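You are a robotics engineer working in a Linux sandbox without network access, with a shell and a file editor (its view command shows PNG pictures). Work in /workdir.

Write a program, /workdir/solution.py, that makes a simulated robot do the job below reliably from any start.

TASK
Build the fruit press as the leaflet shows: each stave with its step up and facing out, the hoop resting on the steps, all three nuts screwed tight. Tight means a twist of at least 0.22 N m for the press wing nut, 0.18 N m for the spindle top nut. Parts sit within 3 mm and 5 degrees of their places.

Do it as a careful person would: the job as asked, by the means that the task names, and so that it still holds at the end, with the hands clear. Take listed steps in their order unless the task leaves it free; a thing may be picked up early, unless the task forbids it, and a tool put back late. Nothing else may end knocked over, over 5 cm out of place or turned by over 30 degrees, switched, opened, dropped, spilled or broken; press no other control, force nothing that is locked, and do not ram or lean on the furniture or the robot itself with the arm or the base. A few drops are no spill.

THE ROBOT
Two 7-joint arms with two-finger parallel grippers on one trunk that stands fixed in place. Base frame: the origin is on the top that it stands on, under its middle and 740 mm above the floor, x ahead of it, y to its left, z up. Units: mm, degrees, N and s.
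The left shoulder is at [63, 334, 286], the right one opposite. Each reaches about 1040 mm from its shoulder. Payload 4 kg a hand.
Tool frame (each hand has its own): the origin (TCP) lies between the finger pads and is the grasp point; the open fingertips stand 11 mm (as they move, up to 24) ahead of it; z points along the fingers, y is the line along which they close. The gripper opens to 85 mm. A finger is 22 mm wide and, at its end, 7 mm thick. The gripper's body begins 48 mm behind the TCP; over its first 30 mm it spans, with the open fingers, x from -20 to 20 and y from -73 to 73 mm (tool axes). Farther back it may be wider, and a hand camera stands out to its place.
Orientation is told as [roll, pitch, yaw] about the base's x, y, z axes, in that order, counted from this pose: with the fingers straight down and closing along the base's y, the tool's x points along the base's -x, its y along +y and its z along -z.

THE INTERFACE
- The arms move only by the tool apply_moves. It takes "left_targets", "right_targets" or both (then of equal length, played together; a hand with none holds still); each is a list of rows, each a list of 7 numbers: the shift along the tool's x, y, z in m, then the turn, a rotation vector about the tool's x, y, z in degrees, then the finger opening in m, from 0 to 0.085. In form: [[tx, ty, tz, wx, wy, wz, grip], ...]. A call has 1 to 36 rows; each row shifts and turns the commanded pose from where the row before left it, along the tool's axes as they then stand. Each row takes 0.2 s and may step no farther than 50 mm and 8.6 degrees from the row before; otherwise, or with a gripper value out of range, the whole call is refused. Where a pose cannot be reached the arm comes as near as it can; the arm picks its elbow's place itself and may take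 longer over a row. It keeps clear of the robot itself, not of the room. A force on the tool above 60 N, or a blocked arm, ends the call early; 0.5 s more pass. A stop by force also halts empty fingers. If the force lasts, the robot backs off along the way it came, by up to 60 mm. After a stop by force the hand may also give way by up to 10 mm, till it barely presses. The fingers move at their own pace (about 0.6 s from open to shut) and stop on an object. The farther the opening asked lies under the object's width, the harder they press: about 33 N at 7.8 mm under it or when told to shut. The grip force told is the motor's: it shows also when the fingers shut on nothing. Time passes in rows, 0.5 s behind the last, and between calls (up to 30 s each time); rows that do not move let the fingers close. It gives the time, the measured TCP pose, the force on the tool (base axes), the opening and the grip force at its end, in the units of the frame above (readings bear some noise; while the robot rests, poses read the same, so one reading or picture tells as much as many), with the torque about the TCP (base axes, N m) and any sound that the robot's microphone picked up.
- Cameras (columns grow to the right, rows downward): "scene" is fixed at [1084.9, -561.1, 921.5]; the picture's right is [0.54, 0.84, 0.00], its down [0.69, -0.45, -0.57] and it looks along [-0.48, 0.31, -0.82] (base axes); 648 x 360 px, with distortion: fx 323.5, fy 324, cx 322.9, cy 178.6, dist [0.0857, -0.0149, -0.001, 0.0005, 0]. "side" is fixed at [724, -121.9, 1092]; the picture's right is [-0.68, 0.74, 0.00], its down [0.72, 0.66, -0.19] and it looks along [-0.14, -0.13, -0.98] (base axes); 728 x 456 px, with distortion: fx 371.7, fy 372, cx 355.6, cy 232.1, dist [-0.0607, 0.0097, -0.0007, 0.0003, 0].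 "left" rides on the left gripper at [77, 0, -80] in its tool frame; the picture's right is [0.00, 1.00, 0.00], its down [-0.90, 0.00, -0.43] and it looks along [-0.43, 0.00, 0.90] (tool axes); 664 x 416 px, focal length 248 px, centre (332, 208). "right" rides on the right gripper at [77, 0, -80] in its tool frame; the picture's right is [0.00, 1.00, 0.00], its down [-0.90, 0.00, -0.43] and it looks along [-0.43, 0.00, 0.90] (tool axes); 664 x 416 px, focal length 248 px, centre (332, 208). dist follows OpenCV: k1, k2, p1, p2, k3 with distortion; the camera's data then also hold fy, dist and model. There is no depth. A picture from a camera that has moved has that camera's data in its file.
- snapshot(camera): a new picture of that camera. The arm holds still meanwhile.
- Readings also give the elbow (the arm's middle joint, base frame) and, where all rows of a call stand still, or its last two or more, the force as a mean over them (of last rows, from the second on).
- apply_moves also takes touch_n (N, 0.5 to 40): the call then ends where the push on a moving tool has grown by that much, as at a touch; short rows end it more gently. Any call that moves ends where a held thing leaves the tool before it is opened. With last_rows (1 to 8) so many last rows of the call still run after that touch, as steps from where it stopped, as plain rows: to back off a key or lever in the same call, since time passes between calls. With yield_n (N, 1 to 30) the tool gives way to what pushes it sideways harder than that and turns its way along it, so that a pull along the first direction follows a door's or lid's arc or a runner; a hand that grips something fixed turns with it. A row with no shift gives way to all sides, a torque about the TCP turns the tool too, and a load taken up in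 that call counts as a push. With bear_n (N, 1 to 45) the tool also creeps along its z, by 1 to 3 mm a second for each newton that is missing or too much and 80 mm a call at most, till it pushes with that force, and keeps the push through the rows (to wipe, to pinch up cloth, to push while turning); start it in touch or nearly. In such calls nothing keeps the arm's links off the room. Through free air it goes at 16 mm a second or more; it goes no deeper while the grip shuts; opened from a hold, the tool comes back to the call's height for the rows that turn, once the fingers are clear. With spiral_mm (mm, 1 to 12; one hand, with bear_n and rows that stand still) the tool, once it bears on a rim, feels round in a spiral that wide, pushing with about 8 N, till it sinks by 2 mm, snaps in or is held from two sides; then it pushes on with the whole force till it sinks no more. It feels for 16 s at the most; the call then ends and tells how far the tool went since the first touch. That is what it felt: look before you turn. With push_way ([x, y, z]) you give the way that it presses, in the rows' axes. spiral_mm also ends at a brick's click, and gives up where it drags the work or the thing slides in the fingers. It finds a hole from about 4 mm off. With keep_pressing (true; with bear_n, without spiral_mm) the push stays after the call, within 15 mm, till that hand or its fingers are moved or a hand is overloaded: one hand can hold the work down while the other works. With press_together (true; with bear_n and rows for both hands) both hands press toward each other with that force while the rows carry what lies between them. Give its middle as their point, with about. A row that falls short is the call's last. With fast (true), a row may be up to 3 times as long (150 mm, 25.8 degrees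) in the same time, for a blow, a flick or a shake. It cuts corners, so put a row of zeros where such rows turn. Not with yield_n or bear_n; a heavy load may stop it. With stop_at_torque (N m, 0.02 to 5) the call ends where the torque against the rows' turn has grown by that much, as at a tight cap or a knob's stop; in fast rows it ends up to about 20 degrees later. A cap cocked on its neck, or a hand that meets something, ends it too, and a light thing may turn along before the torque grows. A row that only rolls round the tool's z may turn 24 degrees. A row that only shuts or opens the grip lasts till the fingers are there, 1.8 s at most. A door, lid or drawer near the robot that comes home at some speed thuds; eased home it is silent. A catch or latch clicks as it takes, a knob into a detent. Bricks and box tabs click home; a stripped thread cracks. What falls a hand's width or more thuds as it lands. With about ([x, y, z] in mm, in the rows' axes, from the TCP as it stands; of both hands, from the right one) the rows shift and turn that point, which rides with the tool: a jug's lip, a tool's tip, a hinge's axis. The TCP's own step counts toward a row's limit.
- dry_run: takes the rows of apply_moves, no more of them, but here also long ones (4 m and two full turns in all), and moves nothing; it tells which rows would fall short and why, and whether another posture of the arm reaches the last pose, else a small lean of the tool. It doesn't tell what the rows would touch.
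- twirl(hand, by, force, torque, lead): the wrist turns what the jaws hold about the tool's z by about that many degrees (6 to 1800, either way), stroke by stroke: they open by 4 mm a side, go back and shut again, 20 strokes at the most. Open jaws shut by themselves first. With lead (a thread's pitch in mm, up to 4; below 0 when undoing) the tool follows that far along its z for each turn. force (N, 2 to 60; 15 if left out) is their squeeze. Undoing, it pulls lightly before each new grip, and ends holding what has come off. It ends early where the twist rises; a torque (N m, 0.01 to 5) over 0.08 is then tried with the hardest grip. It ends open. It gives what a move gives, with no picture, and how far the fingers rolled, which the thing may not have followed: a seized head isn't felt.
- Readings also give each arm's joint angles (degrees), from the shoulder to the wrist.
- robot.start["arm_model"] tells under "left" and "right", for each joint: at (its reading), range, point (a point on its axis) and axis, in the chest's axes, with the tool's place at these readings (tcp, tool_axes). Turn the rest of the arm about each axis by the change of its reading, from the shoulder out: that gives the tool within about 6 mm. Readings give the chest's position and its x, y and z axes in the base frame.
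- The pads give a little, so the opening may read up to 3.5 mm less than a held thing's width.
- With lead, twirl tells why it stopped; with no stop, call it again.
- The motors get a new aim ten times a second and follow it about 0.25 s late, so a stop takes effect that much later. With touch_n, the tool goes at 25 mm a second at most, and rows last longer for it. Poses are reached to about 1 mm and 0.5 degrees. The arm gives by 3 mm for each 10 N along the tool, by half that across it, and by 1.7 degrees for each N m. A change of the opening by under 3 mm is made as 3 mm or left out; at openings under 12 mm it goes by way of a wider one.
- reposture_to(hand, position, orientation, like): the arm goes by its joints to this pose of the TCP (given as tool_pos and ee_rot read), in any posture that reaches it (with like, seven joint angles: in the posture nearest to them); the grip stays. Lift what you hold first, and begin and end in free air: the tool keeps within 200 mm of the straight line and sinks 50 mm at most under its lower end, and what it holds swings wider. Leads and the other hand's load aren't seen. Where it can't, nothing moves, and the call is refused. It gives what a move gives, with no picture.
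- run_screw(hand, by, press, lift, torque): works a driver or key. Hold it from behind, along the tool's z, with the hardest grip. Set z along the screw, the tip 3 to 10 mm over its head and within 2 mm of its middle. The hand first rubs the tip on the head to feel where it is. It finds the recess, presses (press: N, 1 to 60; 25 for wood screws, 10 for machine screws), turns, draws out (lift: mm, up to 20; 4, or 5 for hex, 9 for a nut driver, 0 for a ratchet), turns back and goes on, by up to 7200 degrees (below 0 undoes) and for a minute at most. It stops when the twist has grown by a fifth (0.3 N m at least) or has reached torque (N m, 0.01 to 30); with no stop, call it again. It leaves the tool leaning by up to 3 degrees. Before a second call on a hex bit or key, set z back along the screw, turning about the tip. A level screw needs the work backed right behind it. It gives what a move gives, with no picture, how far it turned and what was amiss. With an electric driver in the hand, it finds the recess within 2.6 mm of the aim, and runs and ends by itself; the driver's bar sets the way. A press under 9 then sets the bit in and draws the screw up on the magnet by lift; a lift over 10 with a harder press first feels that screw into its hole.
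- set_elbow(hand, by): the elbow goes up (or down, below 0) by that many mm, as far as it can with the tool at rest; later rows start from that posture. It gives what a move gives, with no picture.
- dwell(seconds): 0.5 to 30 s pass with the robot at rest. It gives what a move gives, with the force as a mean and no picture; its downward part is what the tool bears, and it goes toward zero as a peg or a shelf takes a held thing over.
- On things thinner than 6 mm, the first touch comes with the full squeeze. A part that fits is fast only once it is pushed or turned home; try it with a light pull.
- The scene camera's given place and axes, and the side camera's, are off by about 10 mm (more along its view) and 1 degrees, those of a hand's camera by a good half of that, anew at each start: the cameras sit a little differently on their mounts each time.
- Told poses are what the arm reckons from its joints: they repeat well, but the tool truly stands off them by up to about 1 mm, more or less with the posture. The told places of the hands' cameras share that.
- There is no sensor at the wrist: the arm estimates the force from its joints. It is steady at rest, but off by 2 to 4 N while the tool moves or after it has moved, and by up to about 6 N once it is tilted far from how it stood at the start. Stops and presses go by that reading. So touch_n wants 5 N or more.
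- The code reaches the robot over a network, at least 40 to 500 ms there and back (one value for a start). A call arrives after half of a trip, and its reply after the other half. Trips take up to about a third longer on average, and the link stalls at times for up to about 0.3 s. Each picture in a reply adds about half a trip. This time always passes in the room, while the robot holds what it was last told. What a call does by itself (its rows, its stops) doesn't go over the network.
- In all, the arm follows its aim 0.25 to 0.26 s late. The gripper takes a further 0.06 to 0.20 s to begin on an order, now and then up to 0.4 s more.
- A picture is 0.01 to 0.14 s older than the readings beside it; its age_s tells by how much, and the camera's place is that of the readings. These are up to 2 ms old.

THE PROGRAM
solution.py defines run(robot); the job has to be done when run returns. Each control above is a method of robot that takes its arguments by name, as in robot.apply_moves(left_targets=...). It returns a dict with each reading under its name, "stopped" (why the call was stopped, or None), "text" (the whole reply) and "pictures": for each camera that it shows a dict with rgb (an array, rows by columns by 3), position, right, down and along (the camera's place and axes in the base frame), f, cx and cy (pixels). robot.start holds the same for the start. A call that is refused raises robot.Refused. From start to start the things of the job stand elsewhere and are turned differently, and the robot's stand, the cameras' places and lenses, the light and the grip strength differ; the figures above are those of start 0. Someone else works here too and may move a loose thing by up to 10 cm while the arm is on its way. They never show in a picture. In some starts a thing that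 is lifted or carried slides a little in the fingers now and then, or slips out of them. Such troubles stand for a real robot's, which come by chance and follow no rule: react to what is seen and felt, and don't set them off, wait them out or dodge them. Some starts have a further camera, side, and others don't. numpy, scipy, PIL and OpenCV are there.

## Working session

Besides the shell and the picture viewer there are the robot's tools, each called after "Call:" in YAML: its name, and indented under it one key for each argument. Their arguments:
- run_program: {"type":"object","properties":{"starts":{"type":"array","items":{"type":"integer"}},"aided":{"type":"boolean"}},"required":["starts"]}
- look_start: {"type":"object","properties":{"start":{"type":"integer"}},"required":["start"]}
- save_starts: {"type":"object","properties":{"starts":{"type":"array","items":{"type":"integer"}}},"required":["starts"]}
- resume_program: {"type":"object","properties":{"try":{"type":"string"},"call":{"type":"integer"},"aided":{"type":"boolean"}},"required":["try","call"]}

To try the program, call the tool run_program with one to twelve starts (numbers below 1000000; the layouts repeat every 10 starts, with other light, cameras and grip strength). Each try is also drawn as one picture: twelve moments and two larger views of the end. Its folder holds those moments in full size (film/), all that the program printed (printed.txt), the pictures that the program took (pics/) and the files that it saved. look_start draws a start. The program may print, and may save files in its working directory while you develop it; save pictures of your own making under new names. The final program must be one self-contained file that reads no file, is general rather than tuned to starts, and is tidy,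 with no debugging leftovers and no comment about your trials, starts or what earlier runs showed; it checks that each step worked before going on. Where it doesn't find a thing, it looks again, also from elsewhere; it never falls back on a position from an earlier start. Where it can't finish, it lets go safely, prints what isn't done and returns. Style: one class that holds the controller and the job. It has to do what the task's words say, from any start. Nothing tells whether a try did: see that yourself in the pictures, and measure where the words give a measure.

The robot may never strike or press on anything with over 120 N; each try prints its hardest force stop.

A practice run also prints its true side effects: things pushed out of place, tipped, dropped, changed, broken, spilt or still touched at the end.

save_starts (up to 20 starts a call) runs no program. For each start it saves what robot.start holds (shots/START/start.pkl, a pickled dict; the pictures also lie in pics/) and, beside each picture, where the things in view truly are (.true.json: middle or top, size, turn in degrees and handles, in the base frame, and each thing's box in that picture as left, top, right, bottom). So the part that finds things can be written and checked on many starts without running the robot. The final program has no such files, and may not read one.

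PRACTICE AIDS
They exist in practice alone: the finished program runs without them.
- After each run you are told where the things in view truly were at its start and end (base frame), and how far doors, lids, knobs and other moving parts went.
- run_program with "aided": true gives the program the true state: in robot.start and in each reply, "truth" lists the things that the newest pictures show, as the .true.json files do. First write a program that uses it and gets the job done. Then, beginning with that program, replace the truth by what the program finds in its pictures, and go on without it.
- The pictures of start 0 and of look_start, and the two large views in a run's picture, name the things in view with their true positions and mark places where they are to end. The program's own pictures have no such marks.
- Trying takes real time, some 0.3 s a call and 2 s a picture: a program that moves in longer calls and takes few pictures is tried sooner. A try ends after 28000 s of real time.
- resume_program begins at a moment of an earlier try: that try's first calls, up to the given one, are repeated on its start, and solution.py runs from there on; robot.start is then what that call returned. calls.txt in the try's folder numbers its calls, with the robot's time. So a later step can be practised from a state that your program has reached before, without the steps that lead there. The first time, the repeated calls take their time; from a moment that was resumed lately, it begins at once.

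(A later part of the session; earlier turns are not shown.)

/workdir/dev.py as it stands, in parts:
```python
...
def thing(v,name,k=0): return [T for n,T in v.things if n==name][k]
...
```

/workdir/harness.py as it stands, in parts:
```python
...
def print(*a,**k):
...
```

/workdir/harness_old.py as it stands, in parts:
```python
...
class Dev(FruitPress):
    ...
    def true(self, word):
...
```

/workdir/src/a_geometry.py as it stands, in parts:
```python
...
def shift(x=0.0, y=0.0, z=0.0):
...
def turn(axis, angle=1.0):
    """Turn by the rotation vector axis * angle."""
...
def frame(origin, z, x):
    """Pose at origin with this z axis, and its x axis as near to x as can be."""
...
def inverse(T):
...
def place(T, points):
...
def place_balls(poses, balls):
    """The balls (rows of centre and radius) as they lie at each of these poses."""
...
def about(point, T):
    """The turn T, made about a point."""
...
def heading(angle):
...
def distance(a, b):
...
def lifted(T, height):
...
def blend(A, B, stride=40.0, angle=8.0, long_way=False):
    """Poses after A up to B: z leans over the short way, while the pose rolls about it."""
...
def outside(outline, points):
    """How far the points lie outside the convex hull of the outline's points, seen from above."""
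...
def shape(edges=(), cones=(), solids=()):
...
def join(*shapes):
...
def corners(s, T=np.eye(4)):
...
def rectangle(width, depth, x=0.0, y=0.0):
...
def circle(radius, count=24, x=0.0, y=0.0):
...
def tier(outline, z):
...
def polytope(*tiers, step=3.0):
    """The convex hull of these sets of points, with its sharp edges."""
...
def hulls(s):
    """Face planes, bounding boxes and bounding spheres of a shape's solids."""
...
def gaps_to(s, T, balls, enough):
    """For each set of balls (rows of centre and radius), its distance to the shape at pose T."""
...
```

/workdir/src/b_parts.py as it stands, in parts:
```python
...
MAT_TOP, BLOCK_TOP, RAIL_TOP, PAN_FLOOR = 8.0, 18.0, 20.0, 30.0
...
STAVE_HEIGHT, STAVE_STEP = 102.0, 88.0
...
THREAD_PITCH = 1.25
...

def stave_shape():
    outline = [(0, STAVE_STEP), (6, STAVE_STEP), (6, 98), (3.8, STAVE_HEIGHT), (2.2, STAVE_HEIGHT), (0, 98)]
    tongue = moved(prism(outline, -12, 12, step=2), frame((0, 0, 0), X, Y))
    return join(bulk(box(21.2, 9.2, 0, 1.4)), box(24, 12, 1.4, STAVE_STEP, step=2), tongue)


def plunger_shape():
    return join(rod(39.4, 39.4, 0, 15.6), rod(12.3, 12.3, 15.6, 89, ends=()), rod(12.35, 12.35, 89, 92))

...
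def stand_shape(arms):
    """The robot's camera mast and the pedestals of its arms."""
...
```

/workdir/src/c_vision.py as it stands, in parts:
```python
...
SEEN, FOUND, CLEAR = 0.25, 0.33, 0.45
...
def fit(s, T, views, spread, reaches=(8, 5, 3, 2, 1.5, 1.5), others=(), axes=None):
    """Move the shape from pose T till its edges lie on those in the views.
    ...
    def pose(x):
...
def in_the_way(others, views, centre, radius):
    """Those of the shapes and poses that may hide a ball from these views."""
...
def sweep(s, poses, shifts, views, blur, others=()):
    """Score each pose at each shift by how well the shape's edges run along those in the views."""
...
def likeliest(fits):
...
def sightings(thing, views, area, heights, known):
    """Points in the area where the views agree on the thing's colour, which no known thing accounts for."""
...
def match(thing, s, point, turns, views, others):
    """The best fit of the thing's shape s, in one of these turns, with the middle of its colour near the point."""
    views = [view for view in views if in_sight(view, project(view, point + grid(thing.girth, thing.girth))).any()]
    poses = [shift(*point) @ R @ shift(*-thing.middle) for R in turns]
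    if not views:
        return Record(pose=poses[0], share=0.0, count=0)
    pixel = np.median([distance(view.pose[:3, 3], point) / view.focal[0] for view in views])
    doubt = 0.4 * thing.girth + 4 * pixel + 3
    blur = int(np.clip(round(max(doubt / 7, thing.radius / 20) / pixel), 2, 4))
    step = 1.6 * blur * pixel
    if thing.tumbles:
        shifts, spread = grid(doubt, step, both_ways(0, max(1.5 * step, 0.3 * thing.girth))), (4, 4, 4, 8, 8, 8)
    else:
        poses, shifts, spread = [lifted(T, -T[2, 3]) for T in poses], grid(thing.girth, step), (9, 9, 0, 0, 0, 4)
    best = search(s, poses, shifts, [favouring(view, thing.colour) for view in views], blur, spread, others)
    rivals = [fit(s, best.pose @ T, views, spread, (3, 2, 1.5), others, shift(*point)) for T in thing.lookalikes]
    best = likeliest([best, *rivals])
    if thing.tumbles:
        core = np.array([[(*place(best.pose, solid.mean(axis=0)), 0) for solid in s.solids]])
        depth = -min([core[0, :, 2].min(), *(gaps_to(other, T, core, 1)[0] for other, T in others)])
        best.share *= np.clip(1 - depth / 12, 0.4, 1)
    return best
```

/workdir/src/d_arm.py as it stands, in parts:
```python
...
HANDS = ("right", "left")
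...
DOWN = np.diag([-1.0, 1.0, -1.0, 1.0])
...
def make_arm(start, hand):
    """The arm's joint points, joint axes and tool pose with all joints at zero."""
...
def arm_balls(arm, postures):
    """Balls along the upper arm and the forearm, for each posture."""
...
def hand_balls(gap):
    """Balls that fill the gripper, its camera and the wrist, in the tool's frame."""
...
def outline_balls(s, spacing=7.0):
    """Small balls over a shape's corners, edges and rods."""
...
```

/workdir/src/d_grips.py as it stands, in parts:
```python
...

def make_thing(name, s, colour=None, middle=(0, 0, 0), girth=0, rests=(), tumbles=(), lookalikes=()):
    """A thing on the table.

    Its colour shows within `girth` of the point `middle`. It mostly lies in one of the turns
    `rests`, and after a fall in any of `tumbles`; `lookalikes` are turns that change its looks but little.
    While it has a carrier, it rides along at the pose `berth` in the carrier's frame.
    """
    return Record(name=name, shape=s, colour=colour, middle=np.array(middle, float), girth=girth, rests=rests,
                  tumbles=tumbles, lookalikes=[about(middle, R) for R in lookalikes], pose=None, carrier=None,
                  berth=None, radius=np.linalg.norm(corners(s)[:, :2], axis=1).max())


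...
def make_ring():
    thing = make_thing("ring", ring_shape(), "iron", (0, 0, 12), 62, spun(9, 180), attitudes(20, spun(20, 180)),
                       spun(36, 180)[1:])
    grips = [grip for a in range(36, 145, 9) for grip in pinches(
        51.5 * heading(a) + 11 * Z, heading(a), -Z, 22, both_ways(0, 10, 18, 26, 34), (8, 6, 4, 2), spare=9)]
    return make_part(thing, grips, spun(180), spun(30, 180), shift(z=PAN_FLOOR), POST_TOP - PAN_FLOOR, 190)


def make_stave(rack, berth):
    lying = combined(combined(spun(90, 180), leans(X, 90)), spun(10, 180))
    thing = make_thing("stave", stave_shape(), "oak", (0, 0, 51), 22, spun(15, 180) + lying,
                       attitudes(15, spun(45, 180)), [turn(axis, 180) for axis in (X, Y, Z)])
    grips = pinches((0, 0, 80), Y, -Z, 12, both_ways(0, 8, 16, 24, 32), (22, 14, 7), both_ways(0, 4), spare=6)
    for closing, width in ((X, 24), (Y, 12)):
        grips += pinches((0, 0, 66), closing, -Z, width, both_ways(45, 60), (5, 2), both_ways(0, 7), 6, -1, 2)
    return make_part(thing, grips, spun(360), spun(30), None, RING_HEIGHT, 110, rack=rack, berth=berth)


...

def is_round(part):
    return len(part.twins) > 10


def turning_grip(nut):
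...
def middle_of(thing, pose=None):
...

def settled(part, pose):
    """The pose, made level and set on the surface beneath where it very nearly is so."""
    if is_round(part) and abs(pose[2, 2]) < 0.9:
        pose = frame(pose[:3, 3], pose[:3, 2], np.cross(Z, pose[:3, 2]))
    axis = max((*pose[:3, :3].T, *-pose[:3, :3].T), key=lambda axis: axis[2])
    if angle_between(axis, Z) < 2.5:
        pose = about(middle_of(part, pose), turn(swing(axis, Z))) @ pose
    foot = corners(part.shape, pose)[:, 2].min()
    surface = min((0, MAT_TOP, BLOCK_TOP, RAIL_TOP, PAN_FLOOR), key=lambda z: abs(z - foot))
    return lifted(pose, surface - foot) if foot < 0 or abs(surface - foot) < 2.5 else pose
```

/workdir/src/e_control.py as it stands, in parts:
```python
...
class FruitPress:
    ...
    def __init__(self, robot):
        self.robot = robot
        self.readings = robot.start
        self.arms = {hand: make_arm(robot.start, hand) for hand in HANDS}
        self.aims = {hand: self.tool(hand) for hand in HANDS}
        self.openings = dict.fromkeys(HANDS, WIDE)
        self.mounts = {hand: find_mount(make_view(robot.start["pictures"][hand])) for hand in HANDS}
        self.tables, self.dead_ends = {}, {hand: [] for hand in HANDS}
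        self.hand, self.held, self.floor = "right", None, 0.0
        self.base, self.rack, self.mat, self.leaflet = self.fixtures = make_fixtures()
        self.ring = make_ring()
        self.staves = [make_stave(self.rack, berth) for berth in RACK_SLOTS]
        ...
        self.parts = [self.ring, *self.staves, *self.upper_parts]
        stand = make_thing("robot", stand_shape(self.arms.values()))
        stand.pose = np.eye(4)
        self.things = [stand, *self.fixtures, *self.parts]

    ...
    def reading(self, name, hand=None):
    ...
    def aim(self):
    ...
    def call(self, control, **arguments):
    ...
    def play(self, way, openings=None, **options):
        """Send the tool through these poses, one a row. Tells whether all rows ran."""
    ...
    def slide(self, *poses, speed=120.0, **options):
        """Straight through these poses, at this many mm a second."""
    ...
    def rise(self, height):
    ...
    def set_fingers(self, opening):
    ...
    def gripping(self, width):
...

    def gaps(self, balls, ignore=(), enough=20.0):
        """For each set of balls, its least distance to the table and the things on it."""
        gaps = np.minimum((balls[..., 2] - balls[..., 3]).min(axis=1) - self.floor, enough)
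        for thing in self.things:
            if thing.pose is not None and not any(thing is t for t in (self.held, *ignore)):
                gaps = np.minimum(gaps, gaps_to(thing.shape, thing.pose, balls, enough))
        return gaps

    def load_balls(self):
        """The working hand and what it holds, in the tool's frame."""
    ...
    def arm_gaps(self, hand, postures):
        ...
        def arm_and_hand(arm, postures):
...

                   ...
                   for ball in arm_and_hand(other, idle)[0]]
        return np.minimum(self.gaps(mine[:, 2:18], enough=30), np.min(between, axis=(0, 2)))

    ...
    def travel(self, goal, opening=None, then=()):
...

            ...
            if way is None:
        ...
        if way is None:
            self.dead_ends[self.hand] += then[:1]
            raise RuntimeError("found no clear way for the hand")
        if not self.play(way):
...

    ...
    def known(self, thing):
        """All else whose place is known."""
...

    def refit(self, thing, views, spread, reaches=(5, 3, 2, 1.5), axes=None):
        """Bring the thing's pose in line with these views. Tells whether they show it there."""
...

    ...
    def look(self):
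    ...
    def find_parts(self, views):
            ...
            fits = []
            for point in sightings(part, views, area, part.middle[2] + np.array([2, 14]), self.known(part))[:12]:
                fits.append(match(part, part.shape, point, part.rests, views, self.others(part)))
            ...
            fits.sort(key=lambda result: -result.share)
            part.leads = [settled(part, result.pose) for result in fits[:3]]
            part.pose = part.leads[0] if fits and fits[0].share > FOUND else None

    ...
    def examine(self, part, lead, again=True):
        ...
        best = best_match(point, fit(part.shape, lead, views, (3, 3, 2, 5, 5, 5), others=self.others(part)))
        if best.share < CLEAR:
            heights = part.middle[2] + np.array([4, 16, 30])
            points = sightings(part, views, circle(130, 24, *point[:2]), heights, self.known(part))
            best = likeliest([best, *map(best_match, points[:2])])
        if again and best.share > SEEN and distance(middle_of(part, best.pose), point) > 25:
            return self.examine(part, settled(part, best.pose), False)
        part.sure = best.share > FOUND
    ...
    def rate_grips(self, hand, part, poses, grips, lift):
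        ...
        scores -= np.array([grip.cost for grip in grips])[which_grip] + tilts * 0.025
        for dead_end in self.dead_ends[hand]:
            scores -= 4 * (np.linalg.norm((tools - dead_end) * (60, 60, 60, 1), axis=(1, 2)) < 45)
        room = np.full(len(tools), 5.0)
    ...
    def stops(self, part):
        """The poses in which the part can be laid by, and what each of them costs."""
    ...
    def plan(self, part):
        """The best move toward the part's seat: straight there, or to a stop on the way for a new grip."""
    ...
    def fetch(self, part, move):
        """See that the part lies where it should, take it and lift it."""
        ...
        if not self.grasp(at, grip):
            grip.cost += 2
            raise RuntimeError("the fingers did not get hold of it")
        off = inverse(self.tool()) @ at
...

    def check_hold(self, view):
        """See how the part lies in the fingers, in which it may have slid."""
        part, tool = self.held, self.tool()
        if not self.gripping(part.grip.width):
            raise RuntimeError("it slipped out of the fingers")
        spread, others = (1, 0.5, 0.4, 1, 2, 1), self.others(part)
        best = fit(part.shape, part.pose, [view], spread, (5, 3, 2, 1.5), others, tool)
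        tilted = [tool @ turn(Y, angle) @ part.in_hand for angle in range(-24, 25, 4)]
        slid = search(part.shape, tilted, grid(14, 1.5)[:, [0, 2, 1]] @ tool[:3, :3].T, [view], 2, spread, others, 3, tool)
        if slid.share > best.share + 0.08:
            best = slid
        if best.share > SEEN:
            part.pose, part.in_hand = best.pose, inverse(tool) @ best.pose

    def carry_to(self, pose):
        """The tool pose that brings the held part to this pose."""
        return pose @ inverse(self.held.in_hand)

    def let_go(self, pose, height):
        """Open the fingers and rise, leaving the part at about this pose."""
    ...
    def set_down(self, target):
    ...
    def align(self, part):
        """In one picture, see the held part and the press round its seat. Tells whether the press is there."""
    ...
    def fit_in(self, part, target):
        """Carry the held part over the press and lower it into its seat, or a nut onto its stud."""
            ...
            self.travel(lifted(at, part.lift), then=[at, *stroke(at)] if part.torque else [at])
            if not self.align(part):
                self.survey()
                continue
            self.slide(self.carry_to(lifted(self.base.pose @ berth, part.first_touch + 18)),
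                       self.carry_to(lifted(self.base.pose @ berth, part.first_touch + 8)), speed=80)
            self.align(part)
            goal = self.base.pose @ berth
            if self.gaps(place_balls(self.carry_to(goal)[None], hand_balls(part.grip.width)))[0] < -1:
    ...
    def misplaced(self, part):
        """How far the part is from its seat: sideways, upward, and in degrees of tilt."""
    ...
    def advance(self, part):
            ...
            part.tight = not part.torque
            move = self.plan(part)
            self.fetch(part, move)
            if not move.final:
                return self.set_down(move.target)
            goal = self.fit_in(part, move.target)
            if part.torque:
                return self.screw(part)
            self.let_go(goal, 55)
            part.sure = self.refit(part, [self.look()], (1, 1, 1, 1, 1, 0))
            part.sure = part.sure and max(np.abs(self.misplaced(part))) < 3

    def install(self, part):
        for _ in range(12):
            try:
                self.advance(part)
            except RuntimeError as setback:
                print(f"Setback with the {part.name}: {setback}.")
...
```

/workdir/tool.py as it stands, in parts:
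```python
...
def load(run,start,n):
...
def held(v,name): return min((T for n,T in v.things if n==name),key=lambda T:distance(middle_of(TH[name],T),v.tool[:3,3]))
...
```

```bash
cd /workdir; python - <<'E'
import json,glob
for s in range(10):
    f=sorted(glob.glob(f'shots/{s}/pics/*scene*.true.json'))[0]
    d=json.load(open(f))
    if s==0: print(json.dumps(d)[:1500])
    L=d if isinstance(d,list) else d.get('things',d)
    print(s,[(t['name'][-12:],t.get('turn')) for t in L if 'stave' in t['name'] or 'rack' in t['name']][:14])
E
cat tool.py; cat fake.py | head -70
```

```text
{"time_s": 0.0, "things": [{"name": "fruit press base", "centre": [559.0, -186.0, 102.0], "size": [223.0, 186.0, 203.0], "yaw": 5.0, "tilt": 0, "foot_top_z": [0.0, 203.0], "box": [301, 120, 371, 203]}, {"name": "slotted foot ring", "centre": [828.0, -163.0, 17.0], "size": [191.0, 122.0, 17.0], "yaw": 3.0, "tilt": 0, "foot_top_z": [8.0, 25.0], "box": [366, 207, 416, 260]}, {"name": "oak press stave", "centre": [161.0, -260.0, 59.0], "size": [24.0, 12.0, 102.0], "yaw": 0.0, "tilt": 0, "foot_top_z": [8.0, 110.0], "box": [253, 93, 261, 116]}, {"name": "oak press stave", "centre": [213.0, -260.0, 59.0], "size": [24.0, 12.0, 102.0], "yaw": 0.0, "tilt": 0, "foot_top_z": [8.0, 110.0], "box": [260, 101, 268, 124]}, {"name": "oak press stave", "centre": [265.0, -260.0, 59.0], "size": [24.0, 12.0, 102.0], "yaw": 0.0, "tilt": 0, "foot_top_z": [8.0, 110.0], "box": [266, 110, 275, 133]}, {"name": "oak press stave", "centre": [317.0, -260.0, 59.0], "size": [24.0, 12.0, 102.0], "yaw": 0.0, "tilt": 0, "foot_top_z": [8.0, 110.0], "box": [273, 119, 282, 142]}, {"name": "oak press stave", "centre": [369.0, -260.0, 59.0], "size": [24.0, 12.0, 102.0], "yaw": 0.0, "tilt": 0, "foot_top_z": [8.0, 110.0], "box": [281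, 128, 289, 151]}, {"name": "oak press stave", "centre": [161.0, -190.0, 59.0], "size": [24.0, 12.0, 102.0], "yaw": 0.0, "tilt": 0, "foot_top_z": [8.0, 110.0], "box": [269, 86, 278, 109]}, {"name": "oak press stave", "centre": [213.0, -190.0, 59.0], "size": [24.0, 12.0, 102.0], "yaw": 0.0,
0 [(' press stave', None), (' press stave', None), (' press stave', None), (' press stave', None), (' press stave', None), (' press stave', None), (' press stave', None), (' press stave', None), (' press stave', None), (' press stave', None)]
1 [(' press stave', None), (' press stave', None), (' press stave', None), (' press stave', None), (' press stave', None), (' press stave', None), (' press stave', None), (' press stave', None), (' press stave', None), (' press stave', None)]
2 [(' press stave', None), (' press stave', None), (' press stave', None), (' press stave', None), (' press stave', None), (' press stave', None), (' press stave', None), (' press stave', None), (' press stave', None), (' press stave', None)]
3 [(' press stave', None), (' press stave', None), (' press stave', None), (' press stave', None), (' press stave', None), (' press stave', None), (' press stave', None), (' press stave', None), (' press stave', None), (' press stave', None)]
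4 [(' press stave', None), (' press stave', None), (' press stave', None), (' press stave', None), (' press stave', None), (' press stave', None), (' press stave', None), (' press stave', None), (' press stave', None), (' press stave', None)]
5 [(' press stave', None), (' press stave', None), (' press stave', None), (' press stave', None), (' press stave', None), (' press stave', None), (' press stave', None), (' press stave', None), (' press stave', None), (' press stave', None)]
6 [(' press stave', None), (' press stave', None), (' press stave', None), (' press stave', None), (' press stave', None), (' press stave', None), (' press stave', None), (' press stave', None), (' press stave', None), (' press stave', None)]
7 [(' press stave', None), (' press stave', None), (' press stave', None), (' press stave', None), (' press stave', None), (' press stave', None), (' press stave', None), (' press stave', None), (' press stave', None), (' press stave', None)]
8 [(' press stave', None), (' press stave', None), (' press stave', None), (' press stave', None), (' press stave', None), (' press stave', None), (' press stave', None), (' press stave', None), (' press stave', None), (' press stave', None)]
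9 [(' press stave', None), (' press stave', None), (' press stave', None), (' press stave', None), (' press stave', None), (' press stave', None), (' press stave', None), (' press stave', None), (' press stave', None), (' press stave', None)]
"""offline helpers for the logged pictures"""
import sys, json, os, types, numpy as np, cv2, glob
S=types.ModuleType('S'); exec(compile(''.join(open(f).read() for f in sorted(glob.glob('/workdir/src/[a-y]_*.py'))),'src','exec'),S.__dict__)
globals().update({k:v for k,v in vars(S).items() if not k.startswith('__')})
np.set_printoptions(precision=1,suppress=True,linewidth=200)
def show(T): return 'None' if T is None else f'{np.round(T[:3,3],1).tolist()} rpy {np.round(Rotation.from_matrix(T[:3,:3]).as_euler("xyz",degrees=True),1).tolist()}'
def delta(A,B): return f'{np.round((B-A)[:3,3],1).tolist()} {np.round(rotation_vector(B@inverse(A)),1).tolist()}'
_f=make_fixtures(); TH={t.name:t for t in [*_f,make_ring(),make_stave(_f[1],RACK_SLOTS[0]),make_hoop(),make_plunger(),make_beam(_f[1]),make_wing_nut(82),make_bar(),make_top_nut()]}
def rd(run,start): return f'/workdir/runs/{run:03d}_start{start}'
def load(run,start,n):
    p=f'{rd(run,start)}/v{n:03d}'; d=json.load(open(p+'.json')); d['rgb']=np.ascontiguousarray(cv2.imread(p+'.png')[:,:,::-1])
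    v=make_view(d,np.array(d['mount']),np.array(d['table'],np.float32)); v.state=d['state']; v.hand=d['hand']; v.gap=d['state'][v.hand+'_finger_gap']; mask_fingers(v,v.gap)
    v.things=[(n,np.array(T)) for n,T in d['things'] if n!='robot']; v.tool=v.told@inverse(CAMERA); return v
def draw(v,items=None,centre=None,half=None,zoom=3,gain=1.0):
    items=[(TH[n].shape,T) for n,T in v.things] if items is None else items
    H,W=v.rgb.shape[:2]; x0,y0,x1,y1=0,0,W,H
    if centre is not None:
        c=project(v,np.array(centre,float)) if len(centre)==3 else np.array(centre); hx,hy=(half,half) if np.isscalar(half) else half
        x0,y0=int(np.clip(c[0]-hx,0,W-2*hx)),int(np.clip(c[1]-hy,0,H-2*hy)); x1,y1=x0+2*hx,y0+2*hy
    im=cv2.resize(np.clip(v.rgb[y0:y1,x0:x1,::-1]*gain,0,255).astype(np.uint8),None,fx=zoom,fy=zoom,interpolation=cv2.INTER_CUBIC)
    for i,(s,T) in enumerate(items):
        P,_=visible_edges(s,T,v.pose[:3,3],[o for j,o in enumerate(items) if j!=i] if len(items)>3 else ()); px=project(v,place(T,P))
        for p in px[in_sight(v,px)] if len(px) else (): cv2.circle(im,tuple(np.int32((p+.5-(x0,y0))*zoom)),1 if zoom>1.5 else 0,[(0,255,0),(255,0,255),(255,255,0)][i%3 if len(items)<4 else 0],-1)
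    return im
def sheet(ims,cols,name='/tmp/o.png'):
    h,w=max(i.shape[0] for i in ims),max(i.shape[1] for i in ims); rows=-(-len(ims)//cols); o=np.zeros((rows*h,cols*w,3),np.uint8)
    for k,i in enumerate(ims): o[k//cols*h:k//cols*h+i.shape[0],k%cols*w:k%cols*w+i.shape[1]]=i
    cv2.imwrite(name,o)
def held(v,name): return min((T for n,T in v.things if n==name),key=lambda T:distance(middle_of(TH[name],T),v.tool[:3,3]))
import re
def episodes(run,start,name):
    """per hold: picture numbers of the check_holds, and the log lines"""
    out=[]; cur=None; last=None
    for l in open(rd(run,start)+'/log.txt'):
        if l.startswith('PLAN'):
            cur=Record(name=' '.join(l.split()[1:3]).replace(' right','').replace(' left',''),plan=l,views=[],lines=[]); out.append(cur)
        m=re.search(r'snap v(\d+)',l)
        if m: last=int(m.group(1))
        if cur:
            cur.lines.append(l)
            if 'check_hold' in l and l.startswith('      '): cur.views.append(last)
    return [e for e in out if e.name==name and e.views]
def tool_of(line):
    a=[np.array(x.split(),float) for x in re.findall(r'\[([-\d. ]+)\]',line.split(' at ')[1])[:2]]
    return shift(*a[0])@turn(Z,a[1][2])@turn(Y,a[1][1])@turn(X,a[1][0])@DOWN
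"""kinematics-only stand-in for the robot with perfect sight, to catch mistakes before a try"""
import sys, pickle, os, re, numpy as np
os.makedirs('/tmp/fake',exist_ok=True); os.chdir('/tmp/fake')
sys.path.insert(0,'/workdir'); import solution as S
from solution import *
class Fake:
    Refused=ValueError; width=20
    def __init__(s,n):
        s.start=pickle.load(open(f'/workdir/shots/{n}/start.pkl','rb')); s.r=dict(s.start)
        s.arm={h:S.make_arm(s.start,h) for h in S.HANDS}; s.q={h:np.array(s.start[h+'_joint angles']) for h in S.HANDS}
        s.T={h:S.arm_chain(s.arm[h],s.q[h][None])[0][0] for h in S.HANDS}; s.t=0
    def reply(s,text=''):
        r=dict(s.r); r['text']=text; r['clock']=round(s.t,1); r['stopped']=None
        for h in S.HANDS:
            T=S.arm_chain(s.arm[h],s.q[h][None])[0][0]; r[h+'_tool_pos']=T[:3,3].tolist(); r[h+'_joint angles']=s.q[h].tolist()
            r[h+'_ee_rot']=Rotation.from_matrix((T@S.DOWN)[:3,:3]).as_euler('xyz',degrees=True).tolist()
        return r
    def apply_moves(s,**k):
        for h in S.HANDS:
            rows=k.get(h+'_targets',[]); assert len(rows)<=36
            for r in rows:
                assert np.linalg.norm(r[:3])<=.05 and (np.linalg.norm(r[3:6])<=8.6 or (abs(r[5])<=24 and np.abs(r[:5]).max()<1e-6)) and 0<=r[6]<=.085,r
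                s.T[h]=s.T[h]@S.shift(*np.array(r[:3])*1000)@S.turn(r[3:6]); s.q[h]=S.follow(s.arm[h],s.q[h][None],s.T[h][None],3)[0]; on=r[6]*1000<s.width-3
                s.r[h+'_finger_gap']=s.width if on else r[6]*1000; s.r[h+'_finger_force']=33 if on else 0; s.t+=.2
                if S.leeway(s.arm[h],s.q[h][None])[0]<0: print('   !! leeway',s.q[h])
        s.t+=.7; return s.reply()
    def twirl(s,**k): return s.reply('rose to the torque asked for')
    def reposture_to(s,hand,position,orientation,like):
        s.T[hand]=S.shift(*position)@S.turn(S.Z,orientation[2])@S.turn(S.Y,orientation[1])@S.turn(S.X,orientation[0])@S.DOWN; s.q[hand]=S.follow(s.arm[hand],np.array([like]),s.T[hand][None],6)[0]; return s.reply()
    def snapshot(s,camera):
        P=dict(s.start['pictures'][camera])
        C=s.T[camera]@S.CAMERA; P.update(position=C[:3,3],right=C[:3,0],down=C[:3,1],along=C[:3,2],rgb=P['rgb']*0)
        return {'pictures':{camera:P},'text':'','stopped':None}
class Seer(Dev):
    def calibrate(s,views): s.place_all(s.fixtures)
    def find_fixtures(s,views): pass
    def find_parts(s,views):
        if s.ring.pose is None: s.place_all([p for p in s.parts if not p.carrier])
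    def place_all(s,things):
        for t in things:
            s.set_pose(t,s.world[t.name].pop(0)); t.leads=[t.pose]
    def grasp(s,at,grip): s.robot.width=grip.width; return super().grasp(at,grip)
    def set_fingers(s,o):
        r=super().set_fingers(o); return r
    def let_go(s,*a): super().let_go(*a); s.robot.width=0
    def land(s,goal): s.slide(s.carry_to(lifted(goal,7))); return True
    def screw(s,nut): super().screw(nut); s.robot.width=0
def fit(s,T,*a,**k): return Record(pose=T,share=.6,count=100)
def match(thing,s,point,*a): return Record(pose=thing.pose,share=.1,count=100)
def search(s,poses,*a): return Record(pose=poses[0],share=.1,count=100)
S.fit,S.match,S.search=fit,match,search
def parse(text):
    w={}
    for m in re.finditer(r'\n   ([a-z ]+) \[(.*?)\] rpy \[(.*?)\]',text):
        T=shift(*eval(m.group(2))); T[:3,:3]=Rotation.from_euler('xyz',eval(m.group(3)),degrees=True).as_matrix(); w.setdefault(m.group(1),[]).append(T)
    return w
if __name__=='__main__':
    n=int(sys.argv[1]); d=Seer(Fake(n)); d.world=parse(open(f'/workdir/worlds/{n}.txt').read()); d.build()
```

```bash
cd /workdir; python - <<'E'
import json,glob
for s in range(10):
    L={}
    for f in sorted(glob.glob(f'shots/{s}/pics/*.true.json')):
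        for t in json.load(open(f))['things']: L[(t['name'],tuple(t['centre']))]=t
    L=list(L.values())
    print(s,[t['yaw'] for t in L if 'stave' in t['name']], [(t['name'][-8:],t['centre'],t['yaw'],t['tilt']) for t in L if 'nut' in t['name'] or 'bar' in t['name']])
E
grep -h "facing margin" runs/020_*/log.txt | awk '{print $3}' | sort -n | tr '\n' ' '
```

```text
0 [0.0, 0.0, 0.0, 0.0, 0.0, 0.0, 0.0, 0.0, 0.0, 0.0] [('ning bar', [265.0, -335.0, 24.0], 0.0, 0)]
1 [0.0, 0.0, 0.0, 0.0, 0.0, 0.0, 0.0, 0.0, 0.0, 0.0] [('ning bar', [197.0, -352.0, 14.0], -9.0, 0)]
2 [2.0, 2.0, 2.0, 2.0, 2.0, 2.0, 2.0, 2.0, 2.0, 2.0] [('ning bar', [258.0, -350.0, 14.0], 36.0, 0)]
3 [-5.0, -5.0, -5.0, -5.0, -5.0, -5.0, -5.0, -5.0, -5.0, -5.0] [('ning bar', [257.0, -333.0, 24.0], -5.0, 0)]
4 [2.0, 2.0, 2.0, 2.0, 2.0, 2.0, 2.0, 2.0, 2.0, 2.0] [('ning bar', [249.0, -349.0, 20.0], -102.0, 23)]
5 [-1.0, -1.0, -1.0, -1.0, -1.0, -1.0, -1.0, -1.0, -1.0, -1.0] [('ning bar', [323.0, -390.0, 14.0], 158.0, 90)]
6 [41.0, 41.0, 41.0, 41.0, 41.0, 41.0, 41.0, 41.0, 41.0, 41.0] [('ning bar', [384.0, -151.0, 14.0], 42.0, 90)]
7 [-1.0, -1.0, -1.0, -1.0, -1.0, -1.0, -1.0, -1.0, -1.0, -1.0] [('ning bar', [267.0, -321.0, 24.0], -1.0, 0)]
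8 [0.0, 0.0, 0.0, 0.0, 0.0, 0.0, 0.0, 0.0, 0.0, 0.0] [('ning bar', [237.0, -348.0, 20.0], -124.0, 17)]
9 [46.0, 46.0, 46.0, 46.0, 46.0, 46.0, 46.0, 46.0, 46.0, 46.0] [('ning bar', [298.0, -217.0, 14.0], 56.0, 0)]
-0.06 -0.04 -0.04 0.01 0.02 0.02 0.03 0.03 0.05 0.05 0.05 0.05 0.06 0.06 0.06 0.07 0.07 0.07 0.07 0.08 0.08 0.09 0.09 0.09 0.10 0.10 0.10 0.12 0.12 0.12 0.12 0.12 0.13 0.14 0.14 0.18 
```

```bash
cd /workdir; cp -r src src_old3; cat > /tmp/p1.py <<'E'
import re
def sub(f,a,b):
    s=open('/workdir/src/'+f).read(); assert s.count(a)==1,(f,a,s.count(a)); open('/workdir/src/'+f,'w').write(s.replace(a,b))
def func(f,name,new,indent=''):
    s=open('/workdir/src/'+f).read()
    m=re.search(r'^'+indent+r'def '+name+r'\(.*?(?=\n\n+'+(indent+r'(?:def |# -|@)' if indent else r'\S')+r'|\Z)',s,re.S|re.M); assert m,name
    open('/workdir/src/'+f,'w').write(s[:m.start()]+new.strip('\n')+s[m.end():] + ('\n' if m.end()==len(s) else ''))
def meth(name,new): func('e_control.py',name,new,'    ')
E
cat > /tmp/p2.py <<'E'
exec(open('/tmp/p1.py').read())
func('b_parts.py','stave_shape','''
def stave_shape():
    plank, tongue = rectangle(24, 12), rectangle(24, 6, y=3)
    s = join(polytope(tier(rectangle(21, 9), 0), tier(plank, 2.5), tier(plank, STAVE_STEP), step=2),
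             polytope(tier(tongue, STAVE_STEP), tier(tongue, 98), tier(rectangle(19.6, 1.6, y=3), STAVE_HEIGHT), step=2))
    seam = np.isclose(s.edges[:, 0, 2], STAVE_STEP) & (s.edges[:, 0, 1] > 0.1)
    return shape(s.edges[~seam], solids=s.solids)
''')
sub('d_grips.py','51.5 * heading(a) + 11 * Z, heading(a), -Z, 22,','50.8 * heading(a) + 11 * Z, heading(a), -Z, 24.5,')
sub('d_grips.py','(8, 6, 4, 2), spare=9)','(8, 6, 4, 2), spare=8)')
func('c_vision.py','search','''
def search(s, poses, shifts, views, blur, spread, others=(), keep=6, axes=None):
    """The best fit from among the best of these poses and shifts."""
    middle, size = (hulls(s).low + hulls(s).high) / 2, distance(hulls(s).low, hulls(s).high) / 2
    others = in_the_way(others, views, place(poses[0], middle), size + np.abs(shifts).max())
    scores = sweep(s, poses, shifts, views, blur, others)
    results = []
    for i in np.argsort(-scores.max(axis=1))[:keep]:
        T = shift(*shifts[scores[i].argmax()]) @ poses[i]
        pivot = shift(*place(T, middle)) if axes is None else axes
        results.append(fit(s, T, views, spread, (2.5 * blur, 1.7 * blur, 3, 2, 1.5), others, pivot))
    return likeliest(results)
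''')
sub('c_vision.py','''    doubt = 0.4 * thing.girth + 4 * pixel + 3
''','''    doubt = max(0.4 * thing.girth, thing.slack) + 4 * pixel + 3
''')
sub('c_vision.py','''        best.share *= np.clip(1 - depth / 12, 0.4, 1)
''','''        skin = place_balls(best.pose[None], outline_balls(s))
        afloat = min([skin[0, :, 2].min(), *(gaps_to(other, T, skin, 30)[0] for other, T in others)])
        best.share *= np.clip(1 - max(depth, (afloat - 4 * pixel) / 2) / 12, 0.4, 1)
''')
sub('d_grips.py','''rests=(), tumbles=(), lookalikes=()):
    """A thing on the table.

    Its colour shows within `girth` of the point `middle`. It mostly lies in one of the turns
    `rests`, and after a fall in any of `tumbles`; `lookalikes` are turns that change its looks but little.
''','''rests=(), tumbles=(), lookalikes=(), slack=0):
    """A thing on the table.

    Its colour shows within `girth` of the point `middle`, on a long thing `slack` farther. It mostly lies in one of
    the turns `rests`, and after a fall in any of `tumbles`; `lookalikes` are turns that change its looks but little.
''')
sub('d_grips.py','''                  berth=None, radius=''','''                  berth=None, slack=slack, radius=''')
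sub('d_grips.py','''[turn(axis, 180) for axis in (X, Y, Z)])''','''[turn(axis, 180) for axis in (X, Y, Z)], 28)''')
sub('d_grips.py','''    surface = min((0, MAT_TOP, BLOCK_TOP, RAIL_TOP, PAN_FLOOR), key=lambda z: abs(z - foot))
    return lifted(pose, surface - foot) if foot < 0 or abs(surface - foot) < 2.5 else pose
''','''    surface = min((z for z in (0, MAT_TOP, BLOCK_TOP, RAIL_TOP, PAN_FLOOR) if z >= ground), key=lambda z: abs(z - foot))
    return lifted(pose, surface - foot) if foot < ground or abs(surface - foot) < 2.5 else pose
''')
sub('d_grips.py','''def settled(part, pose):
    """The pose, made level and set on the surface beneath where it very nearly is so."""''','''def settled(part, pose, ground):
    """The pose, made level and set on a surface where it very nearly is so, and not below the ground."""''')
sub('d_grips.py','''def is_round(part):''','''def heights_of(part):
    """How high the middle of the part may be, lying or standing."""
    return sorted({10, 22, max(22, part.middle[2] + 6)})


def is_round(part):''')

f='e_control.py'
meth('gaps','''
    def gaps(self, balls, ignore=(), enough=20.0):
        """For each set of balls, its least distance to the table and the things on it."""
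        return np.minimum((balls[..., 2] - balls[..., 3]).min(axis=1) - self.floor, self.thing_gaps(balls, ignore, enough))

    def thing_gaps(self, balls, ignore, enough):
        things = [t for t in self.things if t.pose is not None and not any(t is u for u in (self.held, *ignore))]
        return np.min([np.full(len(balls), enough), *(gaps_to(t.shape, t.pose, balls, enough) for t in things)], axis=0)
''')
sub(f,'''        return np.minimum(self.gaps(mine[:, 2:18], enough=30), np.min(between, axis=(0, 2)))''',
'''        return np.min([self.gaps(mine[:, 2:18], enough=30), self.thing_gaps(mine[:, :2], [self.stand], 30),
                       np.min(between, axis=(0, 2))], axis=0)''')
sub(f,'''        stand = make_thing("robot", stand_shape(self.arms.values()))
        stand.pose = np.eye(4)
        self.things = [stand, *self.fixtures, *self.parts]''','''        self.stand = make_thing("robot", stand_shape(self.arms.values()))
        self.stand.pose = np.eye(4)
        self.things = [self.stand, *self.fixtures, *self.parts]''')
sub(f,'''            self.dead_ends[self.hand] += then[:1]
''','')
sub(f,'''            grip.cost += 2
''','')
sub(f,'''        for dead_end in self.dead_ends[hand]:
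            scores -= 4 *''','''        for dead_end in self.dead_ends[hand]:
            scores -= 2.5 *''')
sub(f,'''    def refit(self, thing,''','''    def settle(self, part, pose):
        """The pose as the part would rest there, on the table or on one of the mats."""
        on_mat = any(outside(corners(t.shape, t.pose), middle_of(part, pose)) < -part.radius for t in (self.rack, self.mat))
        return settled(part, pose, MAT_TOP * on_mat)

    def refit(self, thing,''')
s=open('/workdir/src/'+f).read()
s=s.replace('[settled(part, result.pose)','[self.settle(part, result.pose)').replace('settled(part, best.pose)','self.settle(part, best.pose)')
open('/workdir/src/'+f,'w').write(s)
sub(f,'part.middle[2] + np.array([2, 14]), self.known(part))','heights_of(part), self.known(part))')
sub(f,'''            heights = part.middle[2] + np.array([4, 16, 30])
            points = sightings(part, views, circle(130, 24, *point[:2]), heights, self.known(part))''','''            points = sightings(part, views, circle(130, 24, *point[:2]), [*heights_of(part), 40], self.known(part))''')
sub(f,'''        if best.share < CLEAR:
            points''','''        if best.share > SEEN and distance(best.pose[:3, 3], (self.base.pose @ part.seat)[:3, 3]) < 9:
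            best.share = CLEAR
        if best.share < CLEAR:
            points''')
meth('check_hold','''
    def check_hold(self, view):
        """See how the part lies in the fingers, in which it may have slid down and swung."""
        part, tool = self.held, self.tool()
        if not self.gripping(part.grip.width):
            raise RuntimeError("it slipped out of the fingers")
        level = np.cross(Z, tool[:3, 1])
        axes = frame(tool[:3, 3], np.cross(level, tool[:3, 1]), level)
        spread, others = (0.5, 0.4, 2, 0.7, 2.5, 0.7), self.others(part)
        best = fit(part.shape, part.pose, [view], spread, (5, 3, 2, 1.5), others, axes)
        swung = [about(tool[:3, 3], turn(tool[:3, 1], angle)) @ part.pose for angle in range(-24, 25, 3)]
        slid = search(part.shape, swung, np.outer(np.arange(-4.5, 21, 1.5), axes[:3, 2]), [view], 2, spread, others, 4, axes)
        if slid.share > best.share + 0.05:
            best = slid
        if best.share > SEEN:
            part.pose, part.in_hand = best.pose, inverse(tool) @ best.pose
''')
meth('lower','''
    def press(self, goal, height):
        """Lower the held part toward the goal, slowly at this height. Returns how far above the goal it stops."""
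        above, below, home = (self.carry_to(lifted(goal, z)) for z in (height + 6, height - 5, -2))
        if not self.play([*blend(self.aim, above, 5), *blend(above, below, 2), *blend(below, home, 5)], touch_n=7):
            nudged = min(self.held.pose[2, 3] - goal[2, 3] - 7, height)
            if self.slide(self.carry_to(lifted(goal, max(nudged, -2))), speed=10, touch_n=11) and nudged > -2:
                self.slide(home, touch_n=11)
        return self.held.pose[2, 3] - goal[2, 3]

    def lower(self, berth):
        """Lower the held part into its seat. Wherever it lands too high, lift it, look again and aim a little aside."""
        part = self.held
        asides = [0 * X, 0 * X] + [1.2 * r * heading(a + 45 * (r - 1)) for r in (1, 2) for a in range(0, 360, 90 // r)]
        centre, height, tried = np.zeros(3), part.first_touch, 0
        while tried < len(asides):
            swivel = turn(Z, (0, 1, -1)[tried % 3] * (2.5 if part.name == "bar" else 0))
            goal = self.base.pose @ berth @ shift(*centre + asides[tried]) @ swivel
            if self.gaps(place_balls(self.carry_to(goal)[None], hand_balls(part.grip.width)))[0] < -1.5:
                break
            reached = self.press(goal, height)
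            if reached < 4:
                return True
            if reached > part.first_touch + 1:
                part.in_hand = inverse(self.tool()) @ lifted(part.pose, part.first_touch - reached)
            if reached < height - 4:
                centre, height, tried = centre + asides[tried], reached, 0
            tried += 1
            self.slide(lifted(self.aim, 7), speed=40)
            if not self.align(part):
                break
        return False
''')
meth('land','''
    def land(self, berth):
        """Set the held nut on its stud, rubbing it round on the tip till it drops on."""
        nut, goal, gap = self.held, self.base.pose @ berth, self.reading("finger_gap")
        self.slide(self.carry_to(lifted(goal, nut.first_touch + 4)), speed=60)
        for radius in (1.2, 2.0, 2.8, None):
            self.slide(self.carry_to(goal), touch_n=6, speed=12)
            height = nut.pose[2, 3] - goal[2, 3]
            if abs(self.reading("finger_gap") - gap) > 1.2:
                return False
            if height < nut.first_touch - 5 or not radius:
                return 2.5 < height < nut.first_touch - 5
            pressed = lifted(self.aim, -1.5)
            rubs = [shift(*radius * min(1, 0.4 + a / 600) * heading(a)) @ pressed for a in range(0, 720, 40)]
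            self.play([pressed, *rubs, pressed])
''')
sub(f,'''            self.align(part)
            goal = self.base.pose @ berth
            if self.gaps(place_balls(self.carry_to(goal)[None], hand_balls(part.grip.width)))[0] < -1:
                break
            if self.land(goal) if part.torque else self.lower(goal):
                return goal
            if not self.slide(lifted(self.aim, goal[2, 3] + part.lift - part.pose[2, 3]), speed=60):''','''            self.align(part)
            if self.land(berth) if part.torque else self.lower(berth):
                return self.base.pose @ berth
            if not self.slide(lifted(self.aim, berth[2, 3] + part.lift - part.pose[2, 3]), speed=60):''')
sub(f,'''part.first_touch + 8)), speed=80)''','''part.first_touch + 8)), speed=80)''')
meth('screw','''
    def run_down(self, nut):
        """Turn the nut that the fingers hold by half turns, till it resists. Returns how high it then stands."""
        grip, seat = turning_grip(nut), (self.base.pose @ nut.seat)[:3, 3]
        height = nut.pose[2, 3] - seat[2]
        start = frame(seat + grip.pose[:3, 3], -Z, self.aim[:3, 0])
        for _ in range(int(2 * height / THREAD_PITCH) + 6):
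            way = [about(seat, turn(Z, -a)) @ self.aim for a in np.linspace(0, 180, 23)[1:]]
            if not self.play(way, stop_at_torque=0.3) or not self.gripping(grip.width):
                break
            height = max(height - THREAD_PITCH / 2, 0)
            back = [lifted(start, height) @ turn(Z, a) for a in np.linspace(180, 0, 16)]
            way = [self.aim, *blend(self.aim, back[0]), *back[1:], back[-1]]
            if not self.play(way, [grip.opening] * (len(way) - 1) + [grip.width - 11]) or not self.gripping(grip.width):
                break
        self.set_fingers(grip.opening)
        self.slide(frame(seat + grip.pose[:3, 3] + height * Z, -Z, self.aim[:3, 0]))
        nut.pose = frame(seat + height * Z, Z, self.aim[:3, 1])

    def wedge_tight(self, nut):
        """Shut the fingers aslant on the wings, which turns the nut on with about twice the twist that it needs.

        It is tight if that stalls the fingers; otherwise they push the wings aside and come to rest on the hub.
        """
        opening, step = turning_grip(nut).opening, -55
        for _ in range(6):
            if not self.slide(self.aim @ turn(Z, step)):
                break
            self.set_fingers(6)
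            gap, stalled = self.reading("finger_gap"), self.reading("finger_force") > 20
            self.set_fingers(opening)
            slant = np.degrees(np.arctan2(gap / 2 - 2.4, 11))
            nut.pose = frame(nut.pose[:3, 3], Z, (self.aim @ turn(Z, -slant))[:3, 0])
            if stalled and 21 < gap < 34:
                return True
            step = 20 if gap <= 21 else -18
        return False

    def twirl_tight(self, nut):
        for by in (90, 360, 720):
            reply = self.call("twirl", hand=self.hand, by=by, force=30, lead=THREAD_PITCH, torque=nut.torque)
            self.aims[self.hand], self.openings[self.hand] = self.tool(), float(self.reading("finger_gap"))
            if "rose to the torque asked for" in reply["text"] or reply["stopped"]:
                break
        self.set_fingers(turning_grip(nut).opening)
        return "rose to the torque asked for" in reply["text"]

    def screw(self, nut):
        """Run the nut that the fingers hold down its stud, and tighten it."""
        self.held = None
        self.run_down(nut)
        nut.tight = self.twirl_tight(nut) if is_round(nut) else self.wedge_tight(nut)
        nut.sure, nut.leads = nut.tight and not is_round(nut), [nut.pose]
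        self.rise(45)
''')
sub(f,'''            move = self.plan(part)
            self.fetch(part, move)
            if not move.final:
                return self.set_down(move.target)
            goal = self.fit_in(part, move.target)
            if part.torque:
                return self.screw(part)
            self.let_go(goal, 55)
            part.sure = self.refit(part, [self.look()], (1, 1, 1, 1, 1, 0))
            part.sure = part.sure and max(np.abs(self.misplaced(part))) < 3
''','''            move = self.plan(part)
            dead_ends = self.dead_ends[move.hand]
            dead_ends.append(move.source @ move.grip.pose)
            self.fetch(part, move)
            dead_ends[-1] = move.target @ move.grip.pose
            if not move.final:
                self.set_down(move.target)
            elif part.torque:
                self.fit_in(part, move.target)
                self.screw(part)
            else:
                self.let_go(self.fit_in(part, move.target), 55)
                part.sure = self.refit(part, [self.look()], (1, 1, 1, 1, 1, 0))
                part.sure = part.sure and max(np.abs(self.misplaced(part))) < 3
            dead_ends.pop()
''')
sub(f,'''    def install(self, part):
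''','''    def install(self, part):
        self.dead_ends = {hand: [] for hand in HANDS}
''')
E
python /tmp/p2.py; export OMP_NUM_THREADS=1; cat > /tmp/t.py <<'E'
from tool import *
import pickle
st=pickle.load(open('/workdir/shots/0/start.pkl','rb')); arms=[make_arm(st,h) for h in HANDS]
T=shift(148,-360.6,89.8)@turn(Z,66.2)@turn(Y,-49.5)@turn(X,15.5)@DOWN
s=stand_shape(arms); B=place_balls(T[None],hand_balls(56))[0]
g=gaps_to(s,np.eye(4),B[:,None],60); i=np.argsort(g)[:5]; print(g[i],hand_balls(56)[i],B[i]); print(arms[0].points[:2],arms[0].limits)
A=arm_balls(arms[0],np.array([[-58,44,23,139,-29,58,5.]]))[0]; print(np.c_[A,gaps_to(s,np.eye(4),A[:,None],200)])
E
python /tmp/t.py; grep -h "robot's body" runs/020_*/log.txt | sort | uniq -c | cut -c1-400 | head
```

```text
[-2.4 -1.8  0.5  1.3  2. ] [[ -7.   53.  -31.    7. ]
 [ -5.   53.  -31.    7. ]
 [ -7.   46.5 -25.5   7. ]
 [  5.   53.  -31.    7. ]
 [  7.   53.  -31.    7. ]] [[  97.2 -369.8  123.7    7. ]
 [  96.6 -371.   122.2    7. ]
 [ 103.7 -366.9  119.2    7. ]
 [  94.  -376.9  114.6    7. ]
 [  93.5 -378.1  113.1    7. ]]
[[  60.1 -330.   157.5]
 [  60.1 -335.4  285.8]] [[-175.  175.]
 [-126.  126.]
 [-175.  175.]
 [   2.  145.]
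 [-175.  175.]
 [-117.  117.]
 [-175.  175.]]
[[  86.6 -382.8  346.    52.   -41.4]
 [ 102.2 -407.8  376.1   52.    -3.1]
 [ 117.7 -432.7  406.2   52.    36.3]
 [ 133.3 -457.7  436.3   52.    77.1]
 [ 148.8 -482.6  466.4   52.   118.6]
 [ 164.4 -507.6  496.5   52.   160.3]
 [ 179.9 -532.6  526.6   52.   200. ]
 [ 195.4 -557.5  556.7   52.   200. ]
 [ 211.  -582.5  586.8   52.   200. ]
 [ 195.5 -585.9  525.9   52.   200. ]
 [ 187.8 -587.7  495.5   52.   200. ]
 [ 180.1 -589.4  465.1   52.   200. ]
 [ 172.4 -591.1  434.6   52.   189.3]
 [ 164.7 -592.8  404.2   52.   181.3]
 [ 156.9 -594.5  373.8   52.   179.9]
 [ 149.2 -596.3  343.4   52.   178.5]
 [ 141.5 -598.   312.9   52.   177.2]
 [ 133.8 -599.7  282.5   52.   175.8]]
     11       >> ["right hand out of reach, approached as far as the arm can: row 1 (row 1: the arm would meet the robot's body; short by 5.0 mm and 5.0 degrees)"]
      1       >> ["right hand out of reach, approached as far as the arm can: row 6 (row 6: the arm would meet the robot's body; short by 3.0 mm and 4.0 degrees)"]
```

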